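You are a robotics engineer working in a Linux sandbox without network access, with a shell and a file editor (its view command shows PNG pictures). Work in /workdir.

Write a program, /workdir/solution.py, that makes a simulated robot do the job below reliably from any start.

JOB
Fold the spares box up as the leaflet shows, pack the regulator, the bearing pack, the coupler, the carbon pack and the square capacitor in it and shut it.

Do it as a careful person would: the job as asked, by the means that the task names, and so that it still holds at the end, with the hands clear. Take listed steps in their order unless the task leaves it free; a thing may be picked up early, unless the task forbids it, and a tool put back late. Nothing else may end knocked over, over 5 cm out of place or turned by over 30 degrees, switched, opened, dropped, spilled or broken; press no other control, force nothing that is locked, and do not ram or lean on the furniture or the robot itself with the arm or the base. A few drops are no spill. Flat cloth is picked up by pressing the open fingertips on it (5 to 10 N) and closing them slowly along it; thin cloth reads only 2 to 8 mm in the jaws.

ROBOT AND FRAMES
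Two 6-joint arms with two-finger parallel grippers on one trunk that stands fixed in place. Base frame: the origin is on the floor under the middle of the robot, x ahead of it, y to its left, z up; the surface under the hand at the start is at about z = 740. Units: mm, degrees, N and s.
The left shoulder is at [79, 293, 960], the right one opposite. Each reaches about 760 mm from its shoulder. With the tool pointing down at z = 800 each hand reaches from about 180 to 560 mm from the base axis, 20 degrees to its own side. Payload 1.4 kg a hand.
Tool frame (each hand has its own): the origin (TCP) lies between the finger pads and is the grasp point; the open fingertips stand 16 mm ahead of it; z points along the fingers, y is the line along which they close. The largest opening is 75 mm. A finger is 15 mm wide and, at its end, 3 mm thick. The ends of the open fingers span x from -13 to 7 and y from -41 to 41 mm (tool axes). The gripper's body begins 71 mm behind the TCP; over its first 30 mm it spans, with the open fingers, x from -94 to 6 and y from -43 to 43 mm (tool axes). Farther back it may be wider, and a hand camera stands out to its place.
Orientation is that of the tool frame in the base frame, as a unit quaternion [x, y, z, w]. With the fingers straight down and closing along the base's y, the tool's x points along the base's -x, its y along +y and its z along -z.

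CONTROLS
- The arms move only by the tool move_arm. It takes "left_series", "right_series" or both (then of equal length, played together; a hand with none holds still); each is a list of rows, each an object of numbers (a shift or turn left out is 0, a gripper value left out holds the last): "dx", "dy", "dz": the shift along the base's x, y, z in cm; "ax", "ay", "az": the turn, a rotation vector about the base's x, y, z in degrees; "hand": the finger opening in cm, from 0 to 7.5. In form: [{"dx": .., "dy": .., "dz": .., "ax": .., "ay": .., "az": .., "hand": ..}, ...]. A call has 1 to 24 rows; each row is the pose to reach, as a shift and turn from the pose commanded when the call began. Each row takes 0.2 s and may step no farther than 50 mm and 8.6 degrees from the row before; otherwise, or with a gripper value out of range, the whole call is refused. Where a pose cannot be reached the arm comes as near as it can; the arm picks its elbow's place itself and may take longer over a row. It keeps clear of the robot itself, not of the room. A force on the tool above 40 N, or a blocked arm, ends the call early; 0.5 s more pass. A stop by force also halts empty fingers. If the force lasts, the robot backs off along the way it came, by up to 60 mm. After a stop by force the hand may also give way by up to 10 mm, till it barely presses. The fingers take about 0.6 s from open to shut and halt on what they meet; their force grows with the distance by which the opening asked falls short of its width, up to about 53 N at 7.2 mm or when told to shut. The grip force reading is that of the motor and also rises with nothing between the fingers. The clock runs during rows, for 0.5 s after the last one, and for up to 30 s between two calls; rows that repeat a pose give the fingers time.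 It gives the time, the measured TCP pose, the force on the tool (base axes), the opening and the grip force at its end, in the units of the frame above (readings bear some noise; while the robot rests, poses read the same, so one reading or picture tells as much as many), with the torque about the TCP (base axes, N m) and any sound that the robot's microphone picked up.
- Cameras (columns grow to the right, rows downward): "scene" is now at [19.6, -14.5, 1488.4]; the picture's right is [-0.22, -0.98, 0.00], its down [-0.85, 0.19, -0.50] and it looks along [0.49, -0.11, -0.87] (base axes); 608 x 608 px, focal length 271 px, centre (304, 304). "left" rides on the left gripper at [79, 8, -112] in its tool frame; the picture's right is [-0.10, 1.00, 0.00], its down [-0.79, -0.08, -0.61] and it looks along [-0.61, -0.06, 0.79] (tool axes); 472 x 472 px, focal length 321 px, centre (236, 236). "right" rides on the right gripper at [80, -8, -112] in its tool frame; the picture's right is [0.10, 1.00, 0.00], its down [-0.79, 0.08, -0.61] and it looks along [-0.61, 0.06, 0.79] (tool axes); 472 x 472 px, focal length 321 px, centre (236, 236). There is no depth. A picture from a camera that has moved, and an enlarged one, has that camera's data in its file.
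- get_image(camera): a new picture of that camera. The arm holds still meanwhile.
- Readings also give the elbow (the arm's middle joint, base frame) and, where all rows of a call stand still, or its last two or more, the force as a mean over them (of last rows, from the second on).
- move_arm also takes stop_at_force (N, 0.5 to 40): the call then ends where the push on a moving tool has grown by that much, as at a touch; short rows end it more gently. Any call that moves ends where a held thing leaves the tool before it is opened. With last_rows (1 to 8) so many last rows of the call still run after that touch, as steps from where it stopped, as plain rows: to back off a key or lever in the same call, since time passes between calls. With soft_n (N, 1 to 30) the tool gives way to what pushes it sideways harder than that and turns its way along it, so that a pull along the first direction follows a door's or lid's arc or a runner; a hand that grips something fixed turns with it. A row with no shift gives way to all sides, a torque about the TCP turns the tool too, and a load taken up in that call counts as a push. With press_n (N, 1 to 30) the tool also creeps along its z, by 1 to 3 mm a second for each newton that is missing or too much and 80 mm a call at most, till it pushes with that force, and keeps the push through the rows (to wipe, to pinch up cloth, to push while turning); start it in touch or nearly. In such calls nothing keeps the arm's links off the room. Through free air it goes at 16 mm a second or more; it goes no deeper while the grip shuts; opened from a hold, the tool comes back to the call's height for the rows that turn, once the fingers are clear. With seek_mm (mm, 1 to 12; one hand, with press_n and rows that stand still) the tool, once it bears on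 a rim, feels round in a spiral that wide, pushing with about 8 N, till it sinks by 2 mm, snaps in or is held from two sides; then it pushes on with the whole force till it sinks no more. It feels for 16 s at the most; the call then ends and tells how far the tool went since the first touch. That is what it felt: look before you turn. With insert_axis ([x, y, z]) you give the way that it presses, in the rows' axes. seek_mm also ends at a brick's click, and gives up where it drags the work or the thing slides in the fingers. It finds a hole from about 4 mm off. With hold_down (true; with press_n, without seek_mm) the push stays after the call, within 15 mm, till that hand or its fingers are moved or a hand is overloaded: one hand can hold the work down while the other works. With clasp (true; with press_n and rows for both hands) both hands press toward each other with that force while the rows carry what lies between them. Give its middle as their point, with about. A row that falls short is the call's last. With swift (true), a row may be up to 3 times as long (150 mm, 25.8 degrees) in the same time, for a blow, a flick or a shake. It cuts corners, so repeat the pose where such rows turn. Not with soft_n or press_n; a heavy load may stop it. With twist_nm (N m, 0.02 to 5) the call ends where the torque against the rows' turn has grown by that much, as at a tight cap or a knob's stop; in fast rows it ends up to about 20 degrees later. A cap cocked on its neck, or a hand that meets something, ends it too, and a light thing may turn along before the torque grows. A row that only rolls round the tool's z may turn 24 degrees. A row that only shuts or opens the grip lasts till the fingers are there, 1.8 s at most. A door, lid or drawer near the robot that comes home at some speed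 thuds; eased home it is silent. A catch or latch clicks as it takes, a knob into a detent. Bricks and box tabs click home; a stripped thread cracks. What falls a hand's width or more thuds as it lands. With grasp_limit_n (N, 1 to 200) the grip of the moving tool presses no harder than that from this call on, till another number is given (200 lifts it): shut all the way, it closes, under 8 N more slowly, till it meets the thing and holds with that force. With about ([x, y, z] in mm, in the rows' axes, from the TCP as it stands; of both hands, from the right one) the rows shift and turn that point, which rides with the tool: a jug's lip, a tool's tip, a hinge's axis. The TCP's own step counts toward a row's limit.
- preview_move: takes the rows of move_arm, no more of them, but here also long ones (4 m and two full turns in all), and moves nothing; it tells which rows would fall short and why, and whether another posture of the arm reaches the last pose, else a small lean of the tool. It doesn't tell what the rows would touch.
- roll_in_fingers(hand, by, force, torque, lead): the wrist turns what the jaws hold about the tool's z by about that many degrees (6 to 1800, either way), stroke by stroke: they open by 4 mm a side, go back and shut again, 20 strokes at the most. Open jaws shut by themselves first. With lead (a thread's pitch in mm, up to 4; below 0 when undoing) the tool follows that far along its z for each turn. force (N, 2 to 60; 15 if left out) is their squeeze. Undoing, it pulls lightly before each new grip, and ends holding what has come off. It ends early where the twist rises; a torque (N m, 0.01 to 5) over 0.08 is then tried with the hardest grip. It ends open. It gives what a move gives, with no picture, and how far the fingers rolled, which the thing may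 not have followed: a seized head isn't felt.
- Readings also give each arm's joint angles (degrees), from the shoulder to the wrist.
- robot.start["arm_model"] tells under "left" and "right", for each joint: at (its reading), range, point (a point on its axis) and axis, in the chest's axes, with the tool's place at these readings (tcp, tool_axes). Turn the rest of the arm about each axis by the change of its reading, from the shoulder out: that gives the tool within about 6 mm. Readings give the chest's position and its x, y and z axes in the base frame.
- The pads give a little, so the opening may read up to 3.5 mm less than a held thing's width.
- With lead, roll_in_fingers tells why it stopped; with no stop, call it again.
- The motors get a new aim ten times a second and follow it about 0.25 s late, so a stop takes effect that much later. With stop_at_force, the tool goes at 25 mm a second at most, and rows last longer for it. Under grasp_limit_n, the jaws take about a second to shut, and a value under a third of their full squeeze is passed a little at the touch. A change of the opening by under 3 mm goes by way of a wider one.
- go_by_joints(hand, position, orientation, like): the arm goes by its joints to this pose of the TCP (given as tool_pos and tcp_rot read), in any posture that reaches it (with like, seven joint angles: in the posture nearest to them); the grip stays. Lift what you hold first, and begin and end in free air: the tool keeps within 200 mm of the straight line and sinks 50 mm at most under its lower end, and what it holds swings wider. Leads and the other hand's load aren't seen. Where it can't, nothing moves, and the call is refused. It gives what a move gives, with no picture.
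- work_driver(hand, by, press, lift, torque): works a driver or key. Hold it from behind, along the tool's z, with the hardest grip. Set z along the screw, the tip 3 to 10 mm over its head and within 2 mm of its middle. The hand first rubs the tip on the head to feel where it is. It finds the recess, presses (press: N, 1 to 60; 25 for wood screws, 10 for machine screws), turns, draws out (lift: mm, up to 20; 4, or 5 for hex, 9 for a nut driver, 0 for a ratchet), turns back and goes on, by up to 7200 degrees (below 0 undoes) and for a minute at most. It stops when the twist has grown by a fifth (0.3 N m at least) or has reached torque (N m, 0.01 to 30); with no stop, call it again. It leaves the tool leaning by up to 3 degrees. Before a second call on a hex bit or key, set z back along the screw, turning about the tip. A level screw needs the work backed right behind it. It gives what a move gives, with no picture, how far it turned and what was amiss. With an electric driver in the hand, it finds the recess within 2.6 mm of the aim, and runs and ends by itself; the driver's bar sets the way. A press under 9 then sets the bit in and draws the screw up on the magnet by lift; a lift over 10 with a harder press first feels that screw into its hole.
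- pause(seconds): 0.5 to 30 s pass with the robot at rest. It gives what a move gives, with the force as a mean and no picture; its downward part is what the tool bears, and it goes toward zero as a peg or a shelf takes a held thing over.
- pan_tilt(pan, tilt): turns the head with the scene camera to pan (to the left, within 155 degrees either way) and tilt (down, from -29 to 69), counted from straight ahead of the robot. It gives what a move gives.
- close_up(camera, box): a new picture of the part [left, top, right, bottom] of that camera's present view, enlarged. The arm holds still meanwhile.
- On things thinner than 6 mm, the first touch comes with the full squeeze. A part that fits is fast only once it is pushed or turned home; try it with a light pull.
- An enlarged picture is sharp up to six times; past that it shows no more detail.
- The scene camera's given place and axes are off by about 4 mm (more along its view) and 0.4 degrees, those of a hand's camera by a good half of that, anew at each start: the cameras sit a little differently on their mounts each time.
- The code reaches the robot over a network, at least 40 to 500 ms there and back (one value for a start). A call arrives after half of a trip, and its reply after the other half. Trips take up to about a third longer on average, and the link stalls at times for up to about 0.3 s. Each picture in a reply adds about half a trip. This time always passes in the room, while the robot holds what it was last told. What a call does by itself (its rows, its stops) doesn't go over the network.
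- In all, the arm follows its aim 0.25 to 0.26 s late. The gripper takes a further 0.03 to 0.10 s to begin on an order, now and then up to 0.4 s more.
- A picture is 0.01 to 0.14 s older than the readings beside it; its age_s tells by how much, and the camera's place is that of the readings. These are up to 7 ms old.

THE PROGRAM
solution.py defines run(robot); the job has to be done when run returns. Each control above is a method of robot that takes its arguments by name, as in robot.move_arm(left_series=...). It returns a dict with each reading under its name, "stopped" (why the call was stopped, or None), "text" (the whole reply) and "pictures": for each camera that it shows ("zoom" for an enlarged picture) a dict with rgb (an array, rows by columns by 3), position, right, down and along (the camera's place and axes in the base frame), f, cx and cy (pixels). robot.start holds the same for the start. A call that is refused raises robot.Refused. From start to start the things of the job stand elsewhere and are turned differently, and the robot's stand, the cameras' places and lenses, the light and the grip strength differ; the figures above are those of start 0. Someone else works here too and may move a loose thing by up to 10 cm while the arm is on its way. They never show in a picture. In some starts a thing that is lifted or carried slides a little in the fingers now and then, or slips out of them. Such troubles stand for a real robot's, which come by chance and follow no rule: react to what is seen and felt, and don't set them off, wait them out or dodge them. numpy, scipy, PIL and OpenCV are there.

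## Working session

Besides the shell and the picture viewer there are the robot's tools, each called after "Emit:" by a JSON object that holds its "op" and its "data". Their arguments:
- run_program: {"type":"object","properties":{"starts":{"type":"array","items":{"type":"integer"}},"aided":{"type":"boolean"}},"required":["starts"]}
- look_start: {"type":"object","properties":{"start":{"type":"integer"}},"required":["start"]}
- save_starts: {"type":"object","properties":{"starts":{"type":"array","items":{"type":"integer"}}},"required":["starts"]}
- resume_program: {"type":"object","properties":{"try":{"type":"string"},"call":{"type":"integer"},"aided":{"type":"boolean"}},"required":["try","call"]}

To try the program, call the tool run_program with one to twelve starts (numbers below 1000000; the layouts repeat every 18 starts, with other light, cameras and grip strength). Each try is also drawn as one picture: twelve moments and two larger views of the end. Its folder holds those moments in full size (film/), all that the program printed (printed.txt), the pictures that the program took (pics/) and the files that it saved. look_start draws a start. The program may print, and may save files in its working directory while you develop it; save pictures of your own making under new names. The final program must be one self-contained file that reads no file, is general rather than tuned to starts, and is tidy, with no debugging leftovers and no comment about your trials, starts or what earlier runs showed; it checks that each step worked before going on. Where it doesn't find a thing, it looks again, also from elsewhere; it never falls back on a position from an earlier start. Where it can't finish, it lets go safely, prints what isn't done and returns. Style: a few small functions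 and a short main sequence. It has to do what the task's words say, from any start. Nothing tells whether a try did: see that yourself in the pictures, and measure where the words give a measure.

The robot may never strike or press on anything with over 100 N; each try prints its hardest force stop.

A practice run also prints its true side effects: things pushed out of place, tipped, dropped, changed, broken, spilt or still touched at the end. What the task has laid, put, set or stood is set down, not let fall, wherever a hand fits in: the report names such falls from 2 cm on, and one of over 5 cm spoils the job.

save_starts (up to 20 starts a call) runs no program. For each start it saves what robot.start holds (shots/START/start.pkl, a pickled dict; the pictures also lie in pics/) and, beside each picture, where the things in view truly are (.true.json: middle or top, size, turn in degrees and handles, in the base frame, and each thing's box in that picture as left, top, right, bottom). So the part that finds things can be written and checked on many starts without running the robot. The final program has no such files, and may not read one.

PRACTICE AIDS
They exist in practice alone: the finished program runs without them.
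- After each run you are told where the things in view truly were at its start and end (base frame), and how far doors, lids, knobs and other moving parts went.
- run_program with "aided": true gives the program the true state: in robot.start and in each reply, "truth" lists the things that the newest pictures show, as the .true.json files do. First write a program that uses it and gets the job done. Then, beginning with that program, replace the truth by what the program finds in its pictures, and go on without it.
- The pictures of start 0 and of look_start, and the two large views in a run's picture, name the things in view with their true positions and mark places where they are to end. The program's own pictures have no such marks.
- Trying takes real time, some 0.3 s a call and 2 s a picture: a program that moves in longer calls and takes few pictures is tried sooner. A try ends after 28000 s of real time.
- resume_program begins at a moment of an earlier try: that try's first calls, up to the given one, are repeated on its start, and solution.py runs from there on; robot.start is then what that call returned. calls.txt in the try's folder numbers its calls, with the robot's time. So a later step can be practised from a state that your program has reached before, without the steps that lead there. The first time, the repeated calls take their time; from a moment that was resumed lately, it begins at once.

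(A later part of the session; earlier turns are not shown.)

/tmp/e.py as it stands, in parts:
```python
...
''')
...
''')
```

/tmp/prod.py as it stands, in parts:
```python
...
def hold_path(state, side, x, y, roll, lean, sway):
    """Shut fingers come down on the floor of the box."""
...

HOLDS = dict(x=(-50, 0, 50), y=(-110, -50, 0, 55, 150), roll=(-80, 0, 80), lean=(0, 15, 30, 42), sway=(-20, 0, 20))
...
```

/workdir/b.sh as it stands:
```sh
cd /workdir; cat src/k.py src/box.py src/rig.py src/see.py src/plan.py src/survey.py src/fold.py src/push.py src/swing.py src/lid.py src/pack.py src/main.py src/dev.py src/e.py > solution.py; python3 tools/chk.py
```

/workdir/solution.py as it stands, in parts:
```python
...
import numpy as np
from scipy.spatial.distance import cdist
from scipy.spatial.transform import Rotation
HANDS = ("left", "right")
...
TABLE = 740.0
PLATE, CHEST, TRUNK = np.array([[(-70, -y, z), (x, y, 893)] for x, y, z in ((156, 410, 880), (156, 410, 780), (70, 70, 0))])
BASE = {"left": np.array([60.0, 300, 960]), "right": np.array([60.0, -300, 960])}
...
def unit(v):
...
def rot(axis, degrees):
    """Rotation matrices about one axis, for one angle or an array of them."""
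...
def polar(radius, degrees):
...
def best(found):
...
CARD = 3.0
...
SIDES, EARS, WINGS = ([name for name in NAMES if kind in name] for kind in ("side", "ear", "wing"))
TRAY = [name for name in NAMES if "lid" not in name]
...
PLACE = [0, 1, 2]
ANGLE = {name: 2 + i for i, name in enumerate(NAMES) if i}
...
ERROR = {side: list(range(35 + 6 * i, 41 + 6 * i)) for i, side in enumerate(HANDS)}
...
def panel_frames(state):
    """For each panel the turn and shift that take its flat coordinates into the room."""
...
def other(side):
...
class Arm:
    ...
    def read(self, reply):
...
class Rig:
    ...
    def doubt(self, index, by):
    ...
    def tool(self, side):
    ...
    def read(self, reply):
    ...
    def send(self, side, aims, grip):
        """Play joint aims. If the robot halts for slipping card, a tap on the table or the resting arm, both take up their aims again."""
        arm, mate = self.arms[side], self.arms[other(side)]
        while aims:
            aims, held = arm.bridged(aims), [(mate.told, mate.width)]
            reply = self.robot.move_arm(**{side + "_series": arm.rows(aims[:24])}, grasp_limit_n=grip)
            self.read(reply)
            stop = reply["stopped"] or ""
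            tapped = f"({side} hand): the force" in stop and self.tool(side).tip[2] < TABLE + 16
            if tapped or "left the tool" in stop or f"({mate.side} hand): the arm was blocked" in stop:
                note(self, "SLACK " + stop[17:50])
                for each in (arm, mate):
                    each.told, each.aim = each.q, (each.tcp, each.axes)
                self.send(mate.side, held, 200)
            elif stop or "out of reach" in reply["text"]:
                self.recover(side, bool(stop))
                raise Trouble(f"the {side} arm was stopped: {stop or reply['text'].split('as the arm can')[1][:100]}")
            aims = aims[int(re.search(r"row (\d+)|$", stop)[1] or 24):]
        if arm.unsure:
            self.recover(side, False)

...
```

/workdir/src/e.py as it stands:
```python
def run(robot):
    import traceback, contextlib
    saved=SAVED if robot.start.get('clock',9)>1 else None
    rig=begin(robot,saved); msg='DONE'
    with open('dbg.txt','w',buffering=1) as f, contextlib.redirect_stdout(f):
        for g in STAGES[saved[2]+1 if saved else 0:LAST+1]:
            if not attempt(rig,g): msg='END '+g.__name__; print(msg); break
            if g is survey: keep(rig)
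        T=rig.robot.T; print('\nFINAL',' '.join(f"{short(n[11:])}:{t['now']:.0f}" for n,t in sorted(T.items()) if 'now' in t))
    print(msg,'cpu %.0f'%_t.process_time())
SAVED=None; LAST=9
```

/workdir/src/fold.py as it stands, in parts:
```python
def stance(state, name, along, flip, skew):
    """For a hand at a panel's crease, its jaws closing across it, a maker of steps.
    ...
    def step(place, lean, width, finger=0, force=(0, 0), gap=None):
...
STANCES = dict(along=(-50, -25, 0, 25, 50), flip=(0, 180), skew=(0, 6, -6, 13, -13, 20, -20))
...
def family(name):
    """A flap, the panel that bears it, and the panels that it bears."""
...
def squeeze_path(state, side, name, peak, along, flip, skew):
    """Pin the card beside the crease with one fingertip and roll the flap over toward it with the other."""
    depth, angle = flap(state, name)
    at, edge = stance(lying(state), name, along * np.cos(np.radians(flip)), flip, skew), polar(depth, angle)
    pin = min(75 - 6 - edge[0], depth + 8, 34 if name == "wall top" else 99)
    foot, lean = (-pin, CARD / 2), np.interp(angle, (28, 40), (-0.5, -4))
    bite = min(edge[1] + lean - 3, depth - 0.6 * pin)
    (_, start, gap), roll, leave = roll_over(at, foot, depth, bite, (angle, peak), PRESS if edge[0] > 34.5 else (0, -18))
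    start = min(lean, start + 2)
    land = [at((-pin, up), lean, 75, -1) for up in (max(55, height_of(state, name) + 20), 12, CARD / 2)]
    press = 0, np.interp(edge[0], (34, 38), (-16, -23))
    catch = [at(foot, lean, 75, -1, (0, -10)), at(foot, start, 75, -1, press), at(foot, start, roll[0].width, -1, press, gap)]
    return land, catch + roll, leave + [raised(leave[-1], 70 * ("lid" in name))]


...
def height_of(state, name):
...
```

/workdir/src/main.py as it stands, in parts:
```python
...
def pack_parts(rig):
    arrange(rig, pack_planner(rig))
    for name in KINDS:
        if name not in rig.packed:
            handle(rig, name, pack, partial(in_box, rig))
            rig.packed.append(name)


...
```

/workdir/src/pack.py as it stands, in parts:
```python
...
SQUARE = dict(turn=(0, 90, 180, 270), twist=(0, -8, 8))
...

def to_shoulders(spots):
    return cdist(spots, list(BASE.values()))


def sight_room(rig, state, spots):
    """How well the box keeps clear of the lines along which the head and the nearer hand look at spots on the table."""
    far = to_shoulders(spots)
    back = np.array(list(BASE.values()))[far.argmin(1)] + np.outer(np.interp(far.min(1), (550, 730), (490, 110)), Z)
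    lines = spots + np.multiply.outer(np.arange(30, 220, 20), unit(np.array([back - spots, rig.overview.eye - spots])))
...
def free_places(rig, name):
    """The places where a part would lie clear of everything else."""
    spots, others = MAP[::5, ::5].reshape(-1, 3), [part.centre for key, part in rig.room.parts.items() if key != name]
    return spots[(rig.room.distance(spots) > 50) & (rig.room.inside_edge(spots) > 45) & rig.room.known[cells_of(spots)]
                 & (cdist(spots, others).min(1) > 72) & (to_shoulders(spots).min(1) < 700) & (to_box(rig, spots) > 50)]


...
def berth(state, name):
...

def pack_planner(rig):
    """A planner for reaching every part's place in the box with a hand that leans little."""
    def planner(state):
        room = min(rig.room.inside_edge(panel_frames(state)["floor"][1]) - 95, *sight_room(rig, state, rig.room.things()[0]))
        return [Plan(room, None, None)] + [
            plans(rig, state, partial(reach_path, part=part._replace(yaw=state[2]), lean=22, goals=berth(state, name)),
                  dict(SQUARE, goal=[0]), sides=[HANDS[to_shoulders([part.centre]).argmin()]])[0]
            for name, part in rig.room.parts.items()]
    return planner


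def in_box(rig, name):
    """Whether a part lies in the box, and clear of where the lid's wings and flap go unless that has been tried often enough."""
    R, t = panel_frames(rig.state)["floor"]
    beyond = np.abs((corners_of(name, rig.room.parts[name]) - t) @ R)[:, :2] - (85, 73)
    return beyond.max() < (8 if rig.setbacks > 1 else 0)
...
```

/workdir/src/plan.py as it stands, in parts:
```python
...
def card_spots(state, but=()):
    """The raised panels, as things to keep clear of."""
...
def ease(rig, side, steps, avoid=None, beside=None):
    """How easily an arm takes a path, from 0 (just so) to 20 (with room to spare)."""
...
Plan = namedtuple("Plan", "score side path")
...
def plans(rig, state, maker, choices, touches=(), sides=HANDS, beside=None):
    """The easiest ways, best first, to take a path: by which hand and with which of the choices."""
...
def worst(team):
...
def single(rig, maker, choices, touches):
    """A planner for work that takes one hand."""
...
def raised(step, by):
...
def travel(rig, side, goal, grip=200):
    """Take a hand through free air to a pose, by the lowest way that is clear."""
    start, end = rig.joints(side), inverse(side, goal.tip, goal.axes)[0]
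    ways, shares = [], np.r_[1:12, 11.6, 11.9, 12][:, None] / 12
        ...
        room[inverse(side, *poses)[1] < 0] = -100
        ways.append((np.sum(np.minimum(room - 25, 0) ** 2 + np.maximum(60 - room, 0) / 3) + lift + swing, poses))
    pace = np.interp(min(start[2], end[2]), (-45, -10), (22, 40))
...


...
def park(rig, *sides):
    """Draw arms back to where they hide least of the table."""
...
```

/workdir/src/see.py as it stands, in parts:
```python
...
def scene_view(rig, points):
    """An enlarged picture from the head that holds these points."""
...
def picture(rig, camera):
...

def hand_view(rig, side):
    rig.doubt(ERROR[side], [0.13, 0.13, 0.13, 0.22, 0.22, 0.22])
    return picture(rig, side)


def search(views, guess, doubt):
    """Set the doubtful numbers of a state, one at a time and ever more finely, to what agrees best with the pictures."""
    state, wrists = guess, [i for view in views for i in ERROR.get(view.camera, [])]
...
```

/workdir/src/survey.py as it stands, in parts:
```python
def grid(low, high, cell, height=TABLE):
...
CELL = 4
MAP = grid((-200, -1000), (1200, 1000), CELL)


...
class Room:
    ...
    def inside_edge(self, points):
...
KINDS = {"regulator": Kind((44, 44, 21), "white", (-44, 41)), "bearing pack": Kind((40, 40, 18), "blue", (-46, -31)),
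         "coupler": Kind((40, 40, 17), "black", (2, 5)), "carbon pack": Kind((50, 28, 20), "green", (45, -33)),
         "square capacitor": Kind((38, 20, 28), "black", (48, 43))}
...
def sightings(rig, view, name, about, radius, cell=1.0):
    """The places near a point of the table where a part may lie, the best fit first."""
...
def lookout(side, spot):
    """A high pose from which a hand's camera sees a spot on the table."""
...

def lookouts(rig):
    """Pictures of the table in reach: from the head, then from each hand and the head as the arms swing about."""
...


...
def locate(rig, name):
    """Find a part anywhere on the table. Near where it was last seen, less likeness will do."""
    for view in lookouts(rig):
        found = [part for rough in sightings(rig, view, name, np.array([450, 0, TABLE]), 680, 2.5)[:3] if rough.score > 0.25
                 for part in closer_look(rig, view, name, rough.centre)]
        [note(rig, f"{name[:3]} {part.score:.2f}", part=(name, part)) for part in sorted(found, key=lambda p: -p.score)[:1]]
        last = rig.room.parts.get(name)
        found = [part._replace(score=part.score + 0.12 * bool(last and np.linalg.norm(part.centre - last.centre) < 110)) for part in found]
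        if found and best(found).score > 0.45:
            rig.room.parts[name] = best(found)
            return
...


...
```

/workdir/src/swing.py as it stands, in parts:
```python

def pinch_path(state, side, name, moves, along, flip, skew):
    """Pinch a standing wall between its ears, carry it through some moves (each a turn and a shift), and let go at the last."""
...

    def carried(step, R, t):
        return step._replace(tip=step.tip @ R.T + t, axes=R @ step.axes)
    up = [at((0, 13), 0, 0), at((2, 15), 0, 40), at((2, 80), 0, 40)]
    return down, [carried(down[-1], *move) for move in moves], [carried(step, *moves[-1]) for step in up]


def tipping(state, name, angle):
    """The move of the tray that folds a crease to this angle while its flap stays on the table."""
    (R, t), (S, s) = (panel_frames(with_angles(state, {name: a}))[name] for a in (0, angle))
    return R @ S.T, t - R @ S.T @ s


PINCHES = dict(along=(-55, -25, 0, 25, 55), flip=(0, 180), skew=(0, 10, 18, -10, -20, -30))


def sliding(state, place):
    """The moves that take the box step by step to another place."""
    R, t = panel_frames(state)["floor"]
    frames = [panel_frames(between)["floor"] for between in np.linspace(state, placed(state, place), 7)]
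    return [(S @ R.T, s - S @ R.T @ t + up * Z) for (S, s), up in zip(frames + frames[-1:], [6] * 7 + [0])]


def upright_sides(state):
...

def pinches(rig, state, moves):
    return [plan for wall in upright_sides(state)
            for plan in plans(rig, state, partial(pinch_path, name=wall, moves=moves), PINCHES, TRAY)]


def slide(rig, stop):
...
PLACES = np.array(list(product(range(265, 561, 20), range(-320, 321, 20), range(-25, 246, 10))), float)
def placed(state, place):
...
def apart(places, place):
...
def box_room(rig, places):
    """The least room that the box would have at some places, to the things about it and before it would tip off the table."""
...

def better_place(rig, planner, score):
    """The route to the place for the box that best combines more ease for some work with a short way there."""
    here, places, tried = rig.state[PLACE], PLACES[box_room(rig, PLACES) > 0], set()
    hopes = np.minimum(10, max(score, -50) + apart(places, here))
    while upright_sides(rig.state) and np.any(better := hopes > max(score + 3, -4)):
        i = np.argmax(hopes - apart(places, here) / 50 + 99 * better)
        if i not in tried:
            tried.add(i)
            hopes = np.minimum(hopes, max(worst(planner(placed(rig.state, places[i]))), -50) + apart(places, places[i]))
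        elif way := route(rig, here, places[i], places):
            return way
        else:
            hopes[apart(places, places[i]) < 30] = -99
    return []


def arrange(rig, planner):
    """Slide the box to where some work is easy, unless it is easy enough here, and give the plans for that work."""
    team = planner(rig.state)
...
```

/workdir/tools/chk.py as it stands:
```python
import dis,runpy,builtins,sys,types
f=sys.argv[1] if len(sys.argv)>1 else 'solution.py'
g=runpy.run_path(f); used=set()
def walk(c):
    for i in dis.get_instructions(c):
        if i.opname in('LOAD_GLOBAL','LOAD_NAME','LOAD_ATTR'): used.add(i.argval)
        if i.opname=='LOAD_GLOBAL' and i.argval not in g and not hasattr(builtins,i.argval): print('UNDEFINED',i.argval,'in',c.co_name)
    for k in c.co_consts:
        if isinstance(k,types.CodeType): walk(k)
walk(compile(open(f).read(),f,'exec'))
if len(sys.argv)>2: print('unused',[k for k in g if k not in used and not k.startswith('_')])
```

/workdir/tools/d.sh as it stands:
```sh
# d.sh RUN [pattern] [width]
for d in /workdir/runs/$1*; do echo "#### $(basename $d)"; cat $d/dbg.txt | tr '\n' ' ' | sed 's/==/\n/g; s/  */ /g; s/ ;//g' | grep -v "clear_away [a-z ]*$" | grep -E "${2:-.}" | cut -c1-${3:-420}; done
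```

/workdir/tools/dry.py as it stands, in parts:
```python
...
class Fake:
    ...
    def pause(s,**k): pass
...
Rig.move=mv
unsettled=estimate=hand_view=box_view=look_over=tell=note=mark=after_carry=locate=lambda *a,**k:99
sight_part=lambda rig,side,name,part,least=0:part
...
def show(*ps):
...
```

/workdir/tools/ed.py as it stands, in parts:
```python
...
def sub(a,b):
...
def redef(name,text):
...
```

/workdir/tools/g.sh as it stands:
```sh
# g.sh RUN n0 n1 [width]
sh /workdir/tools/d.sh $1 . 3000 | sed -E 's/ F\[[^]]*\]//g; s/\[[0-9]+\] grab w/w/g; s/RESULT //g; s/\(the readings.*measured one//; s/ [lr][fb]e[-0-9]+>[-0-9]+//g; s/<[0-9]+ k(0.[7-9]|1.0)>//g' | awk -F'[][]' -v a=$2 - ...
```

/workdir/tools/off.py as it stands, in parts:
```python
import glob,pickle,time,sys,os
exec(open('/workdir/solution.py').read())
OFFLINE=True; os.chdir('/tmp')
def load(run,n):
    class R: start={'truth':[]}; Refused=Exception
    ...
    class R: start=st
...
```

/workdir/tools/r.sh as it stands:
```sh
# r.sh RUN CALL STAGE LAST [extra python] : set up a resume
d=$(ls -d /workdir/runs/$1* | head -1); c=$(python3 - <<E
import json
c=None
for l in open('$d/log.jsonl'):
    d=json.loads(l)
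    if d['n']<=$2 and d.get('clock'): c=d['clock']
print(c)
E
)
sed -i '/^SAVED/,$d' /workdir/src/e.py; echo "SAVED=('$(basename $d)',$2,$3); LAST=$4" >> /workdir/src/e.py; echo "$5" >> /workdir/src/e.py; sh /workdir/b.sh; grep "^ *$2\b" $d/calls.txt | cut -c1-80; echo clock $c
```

```bash
cd /workdir; cp -r src /workdir/tools/src_094; cat > /tmp/e1.py <<'E'
exec(open('/workdir/tools/ed.py').read())
sub('from scipy.spatial.distance import cdist','from scipy.sparse.csgraph import dijkstra\nfrom scipy.spatial.distance import cdist')
redef('hand_view','''
def hand_view(rig, side):
    """A picture from a hand, once it has stopped swaying."""
    rig.read(rig.robot.pause(seconds=1.2))
    rig.doubt(ERROR[side], [0.13, 0.13, 0.13, 0.22, 0.22, 0.22])
    return picture(rig, side)
''')
sub('''            tapped = f"({side} hand): the force" in stop and self.tool(side).tip[2] < TABLE + 16
''','''            tip, axes, width, _ = self.tool(side)
            tapped = f"({side} hand): the force" in stop and tip[2] - abs(axes[2, 1]) * width / 2 < TABLE + 14
''')
sub('''    land = [at((-pin, up), lean, 75, -1) for up in (max(55, height_of(state, name) + 20), 12, CARD / 2)]
''','''    wide = (10 if name in SIDES else 0) - pin
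    land = [at(place, lean, 75, -1) for place in ((wide, max(55, height_of(state, name) + 20)), (wide, 14), (-pin, 11), foot)]
''')
sub('''    for view in lookouts(rig):
        found = [part for rough in sightings(rig, view, name, np.array([450, 0, TABLE]), 680, 2.5)[:3] if rough.score > 0.25
''','''    last = rig.room.parts.get(name)
    for view in lookouts(rig, [last.centre] if last else []):
        found = [part for rough in sightings(rig, view, name, last.centre if last else AHEAD, 680, 2.5)[:3] if rough.score > 0.25
''')
sub('''        last = rig.room.parts.get(name)
        found = [part._replace''','''        found = [part._replace''')
sub('''MAP = grid((-200, -1000), (1200, 1000), CELL)
''','''MAP, AHEAD = grid((-200, -1000), (1200, 1000), CELL), np.array([450, 0, TABLE])
''')
redef('lookouts','''
def lookouts(rig, likely):
    """Pictures of the table in reach: from the head, then from the hands and the head as the arms swing about, likely spots first."""
    bare = MAP[rig.room.bare]
    reach = np.vstack([bare[(to_shoulders(bare).min(1) < 800) & (bare[:, 0] > PLATE[1][0])], *likely])
    yield scene_view(rig, reach)
    spots = [(side, BASE[side] + rot(Z, pan) @ X * 500) for side, pan in product(HANDS, (-25, 25))]
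    for side, spot in [(nearer_hand(spot), spot) for spot in likely] + spots:
        if ease(rig, side, [lookout(side, spot)], card_spots(rig.state)) > 0:
            travel(rig, side, lookout(side, spot))
            views = hand_view(rig, side), scene_view(rig, reach)
            park(rig, side)
            yield from views
''')
redef('to_shoulders','''
def to_shoulders(spots):
    return cdist(spots, list(BASE.values()))


def nearer_hand(spot):
    return HANDS[to_shoulders([spot]).argmin()]
''')
sub('spots, others = MAP[::5, ::5].reshape(-1, 3)','spots, others = MAP[30::5, ::5].reshape(-1, 3)')
redef('pack_planner','''
def pack_planner(rig):
    """A planner for reaching every part's place in the box with a hand that leans little, at best the hand nearer to that part."""
    parts = rig.room.parts

    def reach(state, name, part):
        found = plans(rig, state, partial(reach_path, part=part._replace(yaw=state[2]), lean=22, goals=berth(state, name)), dict(SQUARE, goal=[0]))
        return best(plan if plan.side == nearer_hand(part.centre) else plan._replace(score=min(plan.score, -2)) for plan in found)

    def planner(state):
        sight = sight_room(rig, state, np.array([part.centre for part in parts.values()]))
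        room = min(rig.room.inside_edge(panel_frames(state)["floor"][1]) - 95, *sight)
        return [Plan(room, None, None)] + [reach(state, *each) for each in parts.items()]
    return planner
''')
sub('''    arrange(rig, pack_planner(rig))
''','''    if not rig.packed:
        arrange(rig, pack_planner(rig))
''')
redef('pinch_path','''
def carried(step, R, t):
    return step._replace(tip=step.tip @ R.T + t, axes=R @ step.axes)


def pinch_path(state, side, name, moves, along, flip, skew):
    """Pinch a standing wall between its ears, carry it through some moves (each a turn and a shift), and let go at the last."""
    wide, slopes = np.cos(np.radians(flip)), 35 * np.tan(np.radians([np.maximum(0, -skew), 43 + skew]))
    at = stance(state, name, wide * np.clip(wide * along, slopes[0] - 56, 56 - slopes[1]), flip, skew)
    out = polar(40, state[ANGLE[name]])[0]
    down = [at((out, 80), 0, 45), at((out, 15), 0, 45), at((out / 2, 13), 0, 22), at((0, 13), 0, 0)]
    up = [at((0, 13), 0, 0), at((2, 15), 0, 40), at((2, 80), 0, 40)]
    return down, [carried(down[-1], *move) for move in moves], [carried(step, *moves[-1]) for step in up]


def drag_path(state, side, moves, **how):
    """Shut fingers press on the middle of a blank that has no wall to pinch, and draw it along."""
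    down, = hold_path(state, side, **how)
    along = [carried(down[-1]._replace(force=-8 * Z), *move) for move in moves]
    return down[:2] + [raised(down[2], 0)], along, [raised(along[-1], up) for up in (0, 75)]
''')
redef('pinches','''
def pinches(rig, state, moves):
    found = [plan for wall in upright_sides(state) for plan in plans(rig, state, partial(pinch_path, name=wall, moves=moves), PINCHES, TRAY)]
    return found or plans(rig, state, partial(drag_path, moves=moves), dict(HOLDS, y=[55]))
''')
redef('route','''
def way_lengths(places, place):
    """How far the box has to be slid between a place and each of some free ones, keeping to these."""
    nodes = np.r_[[place], places] * (1, 1, 2)
    steps = cdist(nodes, nodes) + 1e-3
    near = steps < 36
    near[0] = steps[0] < steps[0, 1:].min(initial=99) + 36
    return dijkstra(steps * near, indices=0)[1:]


def route(rig, end, places):
    """The stops on a way for the box to another place, each made with one pinch. Empty if there is none."""
    stops, left = [rig.state[PLACE]], way_lengths(places, end)
    while apart(start := stops[-1], end):
        state, away_from = placed(rig.state, start), apart(places, start)
        ahead = (left < np.min(left + 2 * away_from) - 19) & (away_from < 330) & (away_from > 0)
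        ahead = places[ahead][np.argsort((left + 0.6 * away_from)[ahead])[:900]]
        ahead = ahead[box_room(rig, np.linspace(start, ahead, 7)).min(0) > min(0, box_room(rig, start)) - 3]
        stop = next((ahead[i] for i in np.arange(30) ** 2 if i < len(ahead) and best(pinches(rig, state, sliding(state, ahead[i]))).score > 0), None)
        if stop is None or len(stops) > 5:
            return []
        stops.append(stop)
    return stops[1:]
''')
redef('better_place','''
def better_place(rig, planner, score):
    """The route to the place for the box that best combines more ease for some work with a short way there."""
    here, tried = rig.state[PLACE], set()
    places = PLACES[(box_room(rig, PLACES) > 0) & (abs(PLACES[:, 2] - here[2]) <= (360 if upright_sides(rig.state) else 5))]
    lengths = way_lengths(places, here)
    hopes = np.where(np.isfinite(lengths), np.minimum(10, max(score, -50) + apart(places, here)), -99)
    while np.any(better := hopes > max(score + 3, -4)):
        i = np.argmax(hopes - lengths / 50 + 99 * better)
        if i not in tried:
            tried.add(i)
            hopes = np.minimum(hopes, max(worst(planner(placed(rig.state, places[i]))), -50) + apart(places, places[i]))
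        elif way := route(rig, places[i], places):
            return way
        else:
            hopes[apart(places, places[i]) < 30] = -99
    return []
''')
E
python3 /tmp/e1.py; sh b.sh; python3 tools/chk.py solution.py; cat > /tmp/t44.py <<'E'
exec(open('/workdir/tools/off.py').read())
rig=load('094_start44',759)
rig.state[ANGLE['left lid wing']]=95
t=time.time(); pl=pack_planner(rig); print([round(float(p.score)) for p in pl(rig.state)])
w=better_place(rig,pl,worst(pl(rig.state))); print(w,[round(float(p.score)) for p in pl(placed(rig.state,w[-1]))],time.time()-t)
places=PLACES[box_room(rig,PLACES)>0]; print(route(rig,np.array([425,-80,165.]),places),time.time()-t)
for n in (115,262,356):
  rig=load('094_start63',n); t=time.time()
  pl=single(rig, partial(squeeze_path, name='left side', peak=152), STANCES, family('left side')); print(rig.state[:3],worst(pl(rig.state)),box_room(rig,rig.state[PLACE]))
  w=better_place(rig,pl,worst(pl(rig.state))); print(w,w and worst(pl(placed(rig.state,w[-1]))),time.time()-t); w and show(best(pinches(rig,rig.state,sliding(rig.state,w[0]))))
E
OMP_NUM_THREADS=1 python3 /tmp/t44.py
```

```text
[-22, 9, -2, 20, -9, 9]
[array([ 325., -300.,  -15.])] [10, 9, -2, 20, -2, 9] 21.305378198623657
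[array([ 425., -160.,   35.]), array([ 485., -100.,   65.]), array([485., -80., 135.]), array([425., -80., 165.])] 24.783676624298096
[ 258.5 -163.2  172.7] -0.8813482389197063 0.2904233932495117
[array([ 265., -120.,  175.]), array([ 285., -100.,  175.])] 11.645717995997067 2.3214495182037354
  plan r19 x=-50 y=55 ro=-80 le=0 sw=0
[ 262.3 -150.   173.4] -1.426708998725566 -2.4827880859375
[array([ 285., -100.,  175.])] 11.250000000415 1.9951095581054688
  plan r19 x=-50 y=55 ro=-80 le=0 sw=0
[ 250.9 -144.8  175.1] -17.40986088008389 4.487998962402344
[array([ 285., -100.,  175.])] 9.642600274600682 2.0324244499206543
  plan r19 x=-50 y=55 ro=80 le=0 sw=0
```

```bash
cd /workdir; cp solution.py /tmp/sol_dry.py; sed 's#/workdir/solution.py#/tmp/sol_dry.py#' tools/off.py > /tmp/off_dry.py; sed 's#/workdir/tools/off.py#/tmp/off_dry.py#' tools/dry.py > /tmp/dry.py; (OMP_NUM_THREADS=1 nohup python3 /tmp/dry.py 7 8 9 0 1 2 3 4 5 > /tmp/dryA.txt 2>&1 &) ; (OMP_NUM_THREADS=1 nohup python3 /tmp/dry.py 6 10 11 12 13 14 15 16 17 > /tmp/dryB.txt 2>&1 &) ; sh tools/r.sh 094_start63 262 2 3
```

```text
262 495.8 s close_up
clock 495.8
```

Emit:
{"op": "resume_program", "data": {"try": "094_start63", "call": 262, "aided": true}}

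```text
start 63: the program ran to its end; ended at 871 s after 186 calls; force stops 1, the hardest at 40 N; side effects: none; picture: runs/097_start63/film.png
truly, at the start (base frame, mm): spares box middle [270.0, -163.0, 741.0], turned 172.0 degrees; regulator middle [673.0, -111.0, 756.0], turned -20.0 degrees; spares box inside top [269.0, -165.0, 743.0], turned 172.0 degrees; bearing pack middle [558.0, -21.0, 749.0], turned 1.0 degrees; coupler middle [499.0, -57.0, 750.0], turned 131.0 degrees; carbon pack middle [686.0, 62.0, 750.0], turned -29.0 degrees; square capacitor middle [516.0, 206.0, 757.0], turned 76.0 degrees; spares box left side middle [384.0, -180.0, 741.0], turned to 0.0 degrees (shut 90.0, open 0.0); spares box left back ear middle [369.0, -284.0, 741.0], turned to 0.0 degrees (shut 90.0, open 0.0); spares box left front ear middle [399.0, -74.0, 741.0], turned to -0.0 degrees (shut 90.0, open 0.0); spares box inner wall middle [293.0, -5.0, 741.0], turned to 0.0 degrees (shut 90.0, open 0.0); spares box front wall middle [285.0, -59.0, 741.0], turned to -0.0 degrees (shut 90.0, open 0.0); spares box back wall middle [254.0, -268.0, 741.0], turned to -0.0 degrees (shut 90.0, open 0.0); spares box wall top middle [289.0, -31.0, 741.0], turned to -0.0 degrees (shut 90.0, open 0.0); leaflet middle [541.0, -368.0, 873.0], turned -129.0 degrees; spares box left lid wing middle [344.0, -386.0, 741.0], turned to 0.0 degrees (shut 90.0, open 0.0)
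truly, at the end (base frame, mm): spares box middle [341.0, -130.0, 742.0], turned 133.0 degrees; regulator middle [673.0, -111.0, 756.0], turned -20.0 degrees; spares box inside top [340.0, -131.0, 743.0], turned 133.0 degrees; bearing pack middle [440.0, 163.0, 749.0], turned -34.0 degrees; coupler middle [556.0, 113.0, 750.0], turned 127.0 degrees; carbon pack middle [686.0, 62.0, 750.0], turned -29.0 degrees; square capacitor middle [516.0, 206.0, 757.0], turned 76.0 degrees; spares box left lid wing middle [262.0, -350.0, 742.0], turned to 0.5 degrees (shut 90.0, open 0.0); yellow pole coil middle [101.0, -545.0, 755.0], turned -140.0 degrees; red pole coil middle [164.0, -607.0, 755.0], turned -144.0 degrees; spares box left back ear middle [331.0, -272.0, 765.0], turned to -0.7 degrees (shut 90.0, open 0.0); spares box lid middle [191.0, -271.0, 741.0], turned to 0.0 degrees (shut 90.0, open 0.0); yellow pole coil middle [226.0, -669.0, 755.0], turned -135.0 degrees; blue pole coil middle [46.0, -600.0, 755.0], turned -129.0 degrees; red pole coil middle [108.0, -662.0, 755.0], turned -127.0 degrees; leaflet middle [541.0, -368.0, 873.0], turned -129.0 degrees
truly, parts that move: spares box left side turns from 90 (shut) to 0 (open) degrees: 0 at the start, -0.1 to 136.6 on the way, 80.4 at the end; spares box left back ear turns from 90 (shut) to 0 (open) degrees: 0 at the start, -4.3 to 0.1 on the way, -0.7 at the end; spares box left front ear turns from 90 (shut) to 0 (open) degrees: -0 at the start, -4.3 to 0.2 on the way, -0.7 at the end; spares box inner wall turns from 90 (shut) to 0 (open) degrees: 0 at the start, -0.1 to 0 on the way, -0.1 at the end; spares box front wall turns from 90 (shut) to 0 (open) degrees: -0 at the start, -0 to 0.9 on the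 way, 0.1 at the end; spares box back wall turns from 90 (shut) to 0 (open) degrees: -0 at the start, -0.4 to 1.1 on the way, -0 at the end; spares box wall top turns from 90 (shut) to 0 (open) degrees: -0 at the start, -0.1 to -0 on the way, -0 at the end; spares box left lid wing turns from 90 (shut) to 0 (open) degrees: 0 at the start, 0 to 0.7 on the way, 0.5 at the end
DONE cpu 23
```

```bash
cd /workdir; sh tools/g.sh 097_start63 0 999 500; cut -c1-700 /tmp/dryA.txt; echo; cut -c1-700 /tmp/dryB.txt
```

```text
 [262] raise_side left side <265 k1.0 ls33>26> <272 k0.9 ls33>24> [272] box [269, -118, 175] ls=33 plan r7 pe=152 al=50 fl=180 sk=20 <276 k0.9 ls33>25> 75/33 75/33 66/34 58/44 56/49 56/54 52/64 52/68 53/72 48/82 44/91 43/96 [298] box [269, -117, 176] ls=55 
 [298] raise_side left side [308] box [270, -113, 176] plan r3 pe=152 al=0 fl=180 sk=20 74/55 74/55 64/64 64/66 58/78 54/87 49/96 43/105 36/116 29/126 25/132 20/136 [333] box [265, -111, 176] ls=81 
 [333] raise_side right side [344] box [336, -121, 136] plan r7 al=50 fl=0 sk=13 61/3 60/9 60/16 59/28 58/37 51/44 49/20 [373] box [334, -119, 136] rs=20 
 [373] raise_side right side plan r8 pe=152 al=50 fl=0 sk=6 75/20 75/20 66/21 66/22 60/30 57/36 56/44 54/50 53/57 49/63 48/69 SLACK (right hand): the held thing left 44/35 [399] box [340, -129, 134] rs=32 
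 [399] raise_side right side plan r16 pe=152 al=50 fl=0 sk=6 74/32 74/32 62/44 57/51 57/55 54/63 53/69 50/78 49/82 45/92 40/102 40/105 [425] box [341, -128, 134] rs=61 
 [425] raise_side right side plan r19 pe=152 al=50 fl=0 sk=0 74/61 74/61 64/74 64/76 60/85 55/94 49/104 43/113 38/121 31/133 28/136 22/138 [448] box [341, -130, 133] rs=81 FINAL bw:-0 fw:0 iw:-0 lbe:-1 lfe:-1 llw:0 ls:80 l:0 lf:0 rbe:-0 rfe:-0 rs:81 wt:-0 
## 7 clear:cp r20r15@30 clear:c r20r16@36 clear:bp l13l20@30[32, 0, 0] >135>115clear:c r16r15@36 clear:r r15r9@36 clear:cp r20r20@43 >95>65>55clear:c l10l20@30[0, 0, 10] clear:bp l14l20@30[16, 20, 0] >45>35>45>45clear:c r20r9@0 clear:bp r20r20@12 >105>85>75>65>65pack:r r6r20@36[0, 20, 0] pack:cp r-2r6@36 >35>25shut:l l-3r0r12l16 cpu 119 sim 1734
## 8 clear:bp r20r8@22 clear:r l20l13@12 >125>145push_:rbe l-0r14 >165>175grab:rlw r2l18 >145>165>155pack_parts r14l11r20r12l2 pack:r l20l2@22 pack:sc r12r9@48[0, 20, 10] >155cpu 58 sim 1285
## 9 clear:c l13l20@22[0, 20, 10] clear:bp l15l20@30[-8, 20, 0] >135clear:bp r12r20@30[-24, 20, 0] clear:c l20l13@22 >75>65>35>15>35>55>95>105>115>125>135pack:r r12r7@43[40, 0, 0] pack:cp l0l20@55[16, -20, 10] >165cpu 133 sim 1477
## 0 clear:sc l20l20@12 >145>155>125>75>55>35>15>5>25>-15>-25>-5>-15>15>15pack:r r14r20@43[-24, 0, 5] >5cpu 108 sim 1381
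## 1 >215>235>175>165>135>165>155>145pack:r l2l1@-15 pack:c l-1l12@36 >155cpu 62 sim 1220
## 2 clear:c r20r16@30 clear:bp r17r20@30 >135clear:r l20l20@12 clear:cp r11r16@36[24, -20, 0] clear:sc r8r20@43[-32, 20, 10] clear:r l20l13@22 >145>175>135>105>85>85>55pack:sc r12r20@43[-40, 0, 0] >25>15cpu 105 sim 1449
## 3 clear:c l20l20@12 clear:r r20r20@30 >145>135clear:r r20r18@30 >105>65>55>-5>55>105>135>175>135>125>85>95>135pack:cp r-11r9@55[-24, 20, 10] >55>35cpu 123 sim 1526
## 4 clear:bp l20l13@30 clear:sc l20l10@43 clear:r l20l20@12 

## 6 clear:r l13l16@22[0, -20, 10] clear:sc r17r11@22 clear:cp l12l19@22[-24, 20, 0] clear:bp r18r20@22 >125>145>75>55>35>25>35>105>115>85>105>35pack:r l1l13@22 pack:c r12r15@55[0, 20, 10] >35cpu 82 sim 1448
## 10 clear:cp r20r16@36 clear:sc l20l20@12 clear:r l20l10@30 clear:c l20l11@36 >135>145>145>125>205>215>185>175>135>105>85>125>165cpu 64 sim 1407
## 11 clear:r r17r20@30 >135>205>185>205>215>145>155pack:c l12l20@52[0, 0, 10] cpu 44 sim 1250
## 12 clear:cp l17l20@22 >135>185>195>215>165>135>105>85>95>95>175pack:r r18r20@43 pack:c r14r20@55[0, 20, 10] pack:sc l18l20@43 cpu 67 sim 1362
## 13 clear:cp l20l10@30 clear:r l20l8@12 >85>115>65>55>35>15>25>25>15>5>45>25pack:bp r19r20@43 pack:c r10r20@52[0, 0, 10] >15cpu 143 sim 1435
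## 14 clear:sc r20r20@30 clear:bp l20l20@30 clear:r r20r16@36 >125>125clear:r r20r20@43 clear:bp r12r20@43[8, 20, 10] clear:c l13l20@12[0, 0, 0] >135clear:cp r-3l7 bow:fw l-1 >135clear:c l20l20@12 >135>165clear:c r17r20@12 >145>105>85>125>135pack:cp r-2r20@52 >165cpu 149 sim 1559
## 15 clear:c r20r20@36 clear:bp l20l20@22 clear:cp l12l12@12[0, 20, 0] >155>145>125>55>45>35>25>25>35>-15>5>5>25pack:r l13l20@48[0, 20, 10] >5cpu 128 sim 1461
## 16 clear:r l20l20@12 
```

```bash
cd /workdir; cat > tools/jj.py <<'E'
# jj.py RUN : what happened to a part around each 'not in the jaws'
import json,sys,glob,re
for run in sorted(glob.glob(f'/workdir/runs/{sys.argv[1]}_*')):
    txt=open(run+'/dbg.txt').read()
    for blk in txt.split('\n== ')[1:]:
        m=re.search(r'the ([a-z ]+) is not in the jaws',blk)
        if m:
            n0=int(re.match(r'\[(\d+)',blk)[1]); out=[]; last=None
            for l in open(run+'/log.jsonl'):
                d=json.loads(l)
                if n0<=d['n']<=n0+18:
                    for t in d.get('truth',[]):
                        if t['name']==m[1]:
                            c=tuple(int(v) for v in t['centre'])
                            if c!=last: out.append(f"{d['n']}:{c}")
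                            last=c
            print(run[-11:],m[1],re.findall(r'w\d+',blk),' '.join(out[:5]))
E
python3 tools/jj.py 094; python3 tools/jj.py 093; tail -n 2 /tmp/dryA.txt | cut -c1-500;  tail -n 2 /tmp/dryB.txt | cut -c1-500
```

```text
094_start42 square capacitor ['w0'] 847:(561, -277, 757) 854:(597, -221, 757)
094_start43 bearing pack ['w0'] 898:(-199, -673, 749) 905:(-162, -593, 749)
094_start46 coupler ['w4'] 775:(527, 77, 750) 782:(439, 37, 750)
094_start49 regulator ['w10'] 69:(484, 112, 756) 75:(493, 63, 766) 76:(485, 57, 756) 77:(484, 54, 756)
094_start55 bearing pack ['w0'] 772:(390, 407, 749) 778:(400, 319, 749)
094_start65 carbon pack ['w15', 'w0'] 56:(639, -129, 750) 62:(657, -67, 750)
093_start50 carbon pack ['w0'] 808:(675, -10, 750)
## 3 clear:c l20l20@12 clear:r r20r20@30 >145>135clear:r r20r18@30 >105>65>55>-5>55>105>135>175>135>125>85>95>135pack:cp r-11r9@55[-24, 20, 10] >55>35cpu 123 sim 1526
## 4 clear:bp l20l13@30 clear:sc l20l10@43 clear:r l20l20@12 
## 16 clear:r l20l20@12 >115>115>125>95>55>45>35>15>25>35>-15>-25>-5>-15>5pack:sc l3l20@55[32, -20, 10] >-5cpu 86 sim 1385
## 17 clear:bp l20l20@22 clear:c r20r20@30 
```

```bash
cd /workdir; cat > /tmp/e2.py <<'E'
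exec(open('/workdir/tools/ed.py').read())
redef('drag_path','''
def drag_path(state, side, moves, **how):
    """Shut fingers press on the middle of a blank that has no wall to pinch, and draw it along."""
    (*down, on), = hold_path(state, side, **how)
    middle, (R, t) = panel_frames(state)["floor"][1], moves[-1]
    along = [carried(on._replace(force=4 * unit(R @ middle + t - middle) - 9 * Z), *move) for move in moves]
    return down + [on._replace(force=-9 * Z)], along, [raised(along[-1], up) for up in (0, 75)]
''')
sub('''    if not rig.packed:
        arrange(rig, pack_planner(rig))
''','''    arrange(rig, pack_planner(rig))
''')
redef('pack_planner','''
def pack_planner(rig):
    """A planner for reaching every part's place in the box with a hand that leans little, at best the hand nearer to that part."""
    parts, names = rig.room.parts, set(KINDS) - set(rig.packed)

    def reach(state, name):
        path = partial(reach_path, part=parts[name]._replace(yaw=state[2]), lean=22, goals=berth(state, name))
        side = nearer_hand(parts[name].centre)
        near = plans(rig, state, path, dict(SQUARE, goal=[0]), sides=[side])[0]
        far = near if near.score > -2 else plans(rig, state, path, dict(SQUARE, goal=[0]), sides=[other(side)])[0]
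        return best([near, far._replace(score=min(far.score, -2))])

    def planner(state):
        sight = sight_room(rig, state, np.array([parts[name].centre for name in names]))
        room = min(rig.room.inside_edge(panel_frames(state)["floor"][1]) - 95, *sight)
        return [Plan(room, None, None)] + [reach(state, name) for name in names]
    return planner
''')
sub('+ lift + swing, poses))','+ lift * (1 if grip == 200 else 3) + swing, poses))')
E
python3 /tmp/e2.py; sed -i '/^SAVED/,$d' src/e.py; echo "SAVED=None; LAST=9" >> src/e.py; sh b.sh; python3 tools/chk.py solution.py; sleep 120;  tail -n 2 /tmp/dryA.txt | cut -c1-700;  tail -n 1 /tmp/dryB.txt | cut -c1-500; OMP_NUM_THREADS=1 python3 tools/dry.py 8 | cut -c1-500
```

```text
## 4 clear:bp l20l13@30 clear:sc l20l10@43 clear:r l20l20@12 >145>145>125>55>45>35>25>25>45>45>-5>-15>5>5>95>145>155pack:c l1l12@36 pack:sc l14l20@43[0, -20, 10] pack:sc l2l5@36 cpu 122 sim 1511
## 5 clear:bp r20r10@30 clear:r l20l20@12 
## 17 clear:bp l20l20@22 clear:c r20r20@30 >145>125>55>45>25>25>35>75>105>85>95>105>45pack:r r7r10@55[-8, 20, 10] >15cpu 128 sim 1456
## 8 clear:bp r20r8@22 clear:r l20l13@12 >125>145push_:rbe l-0r14 >165>175grab:rlw r2l18 >145>165>155pack_parts r14r20l2l11r12 pack:r l20l2@22 pack:sc r12r9@48[0, 20, 10] >155cpu 38 sim 1285
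```

```bash
cd /workdir; pkill -f /tmp/dry.py; tail -n 1 /tmp/dryA.txt | cut -c1-400; cp solution.py tools/dev_098.py; tail -3 solution.py
```

```text
## 5 clear:bp r20r10@30 clear:r l20l20@12 >145>125>205>215>185>185>215>235>245>225>215>195pack:sc l12l20@43[8, -20, 10] >185cpu 89 sim 1417
        T=rig.robot.T; print('\nFINAL',' '.join(f"{short(n[11:])}:{t['now']:.0f}" for n,t in sorted(T.items()) if 'now' in t))
    print(msg,'cpu %.0f'%_t.process_time())
SAVED=None; LAST=9
```

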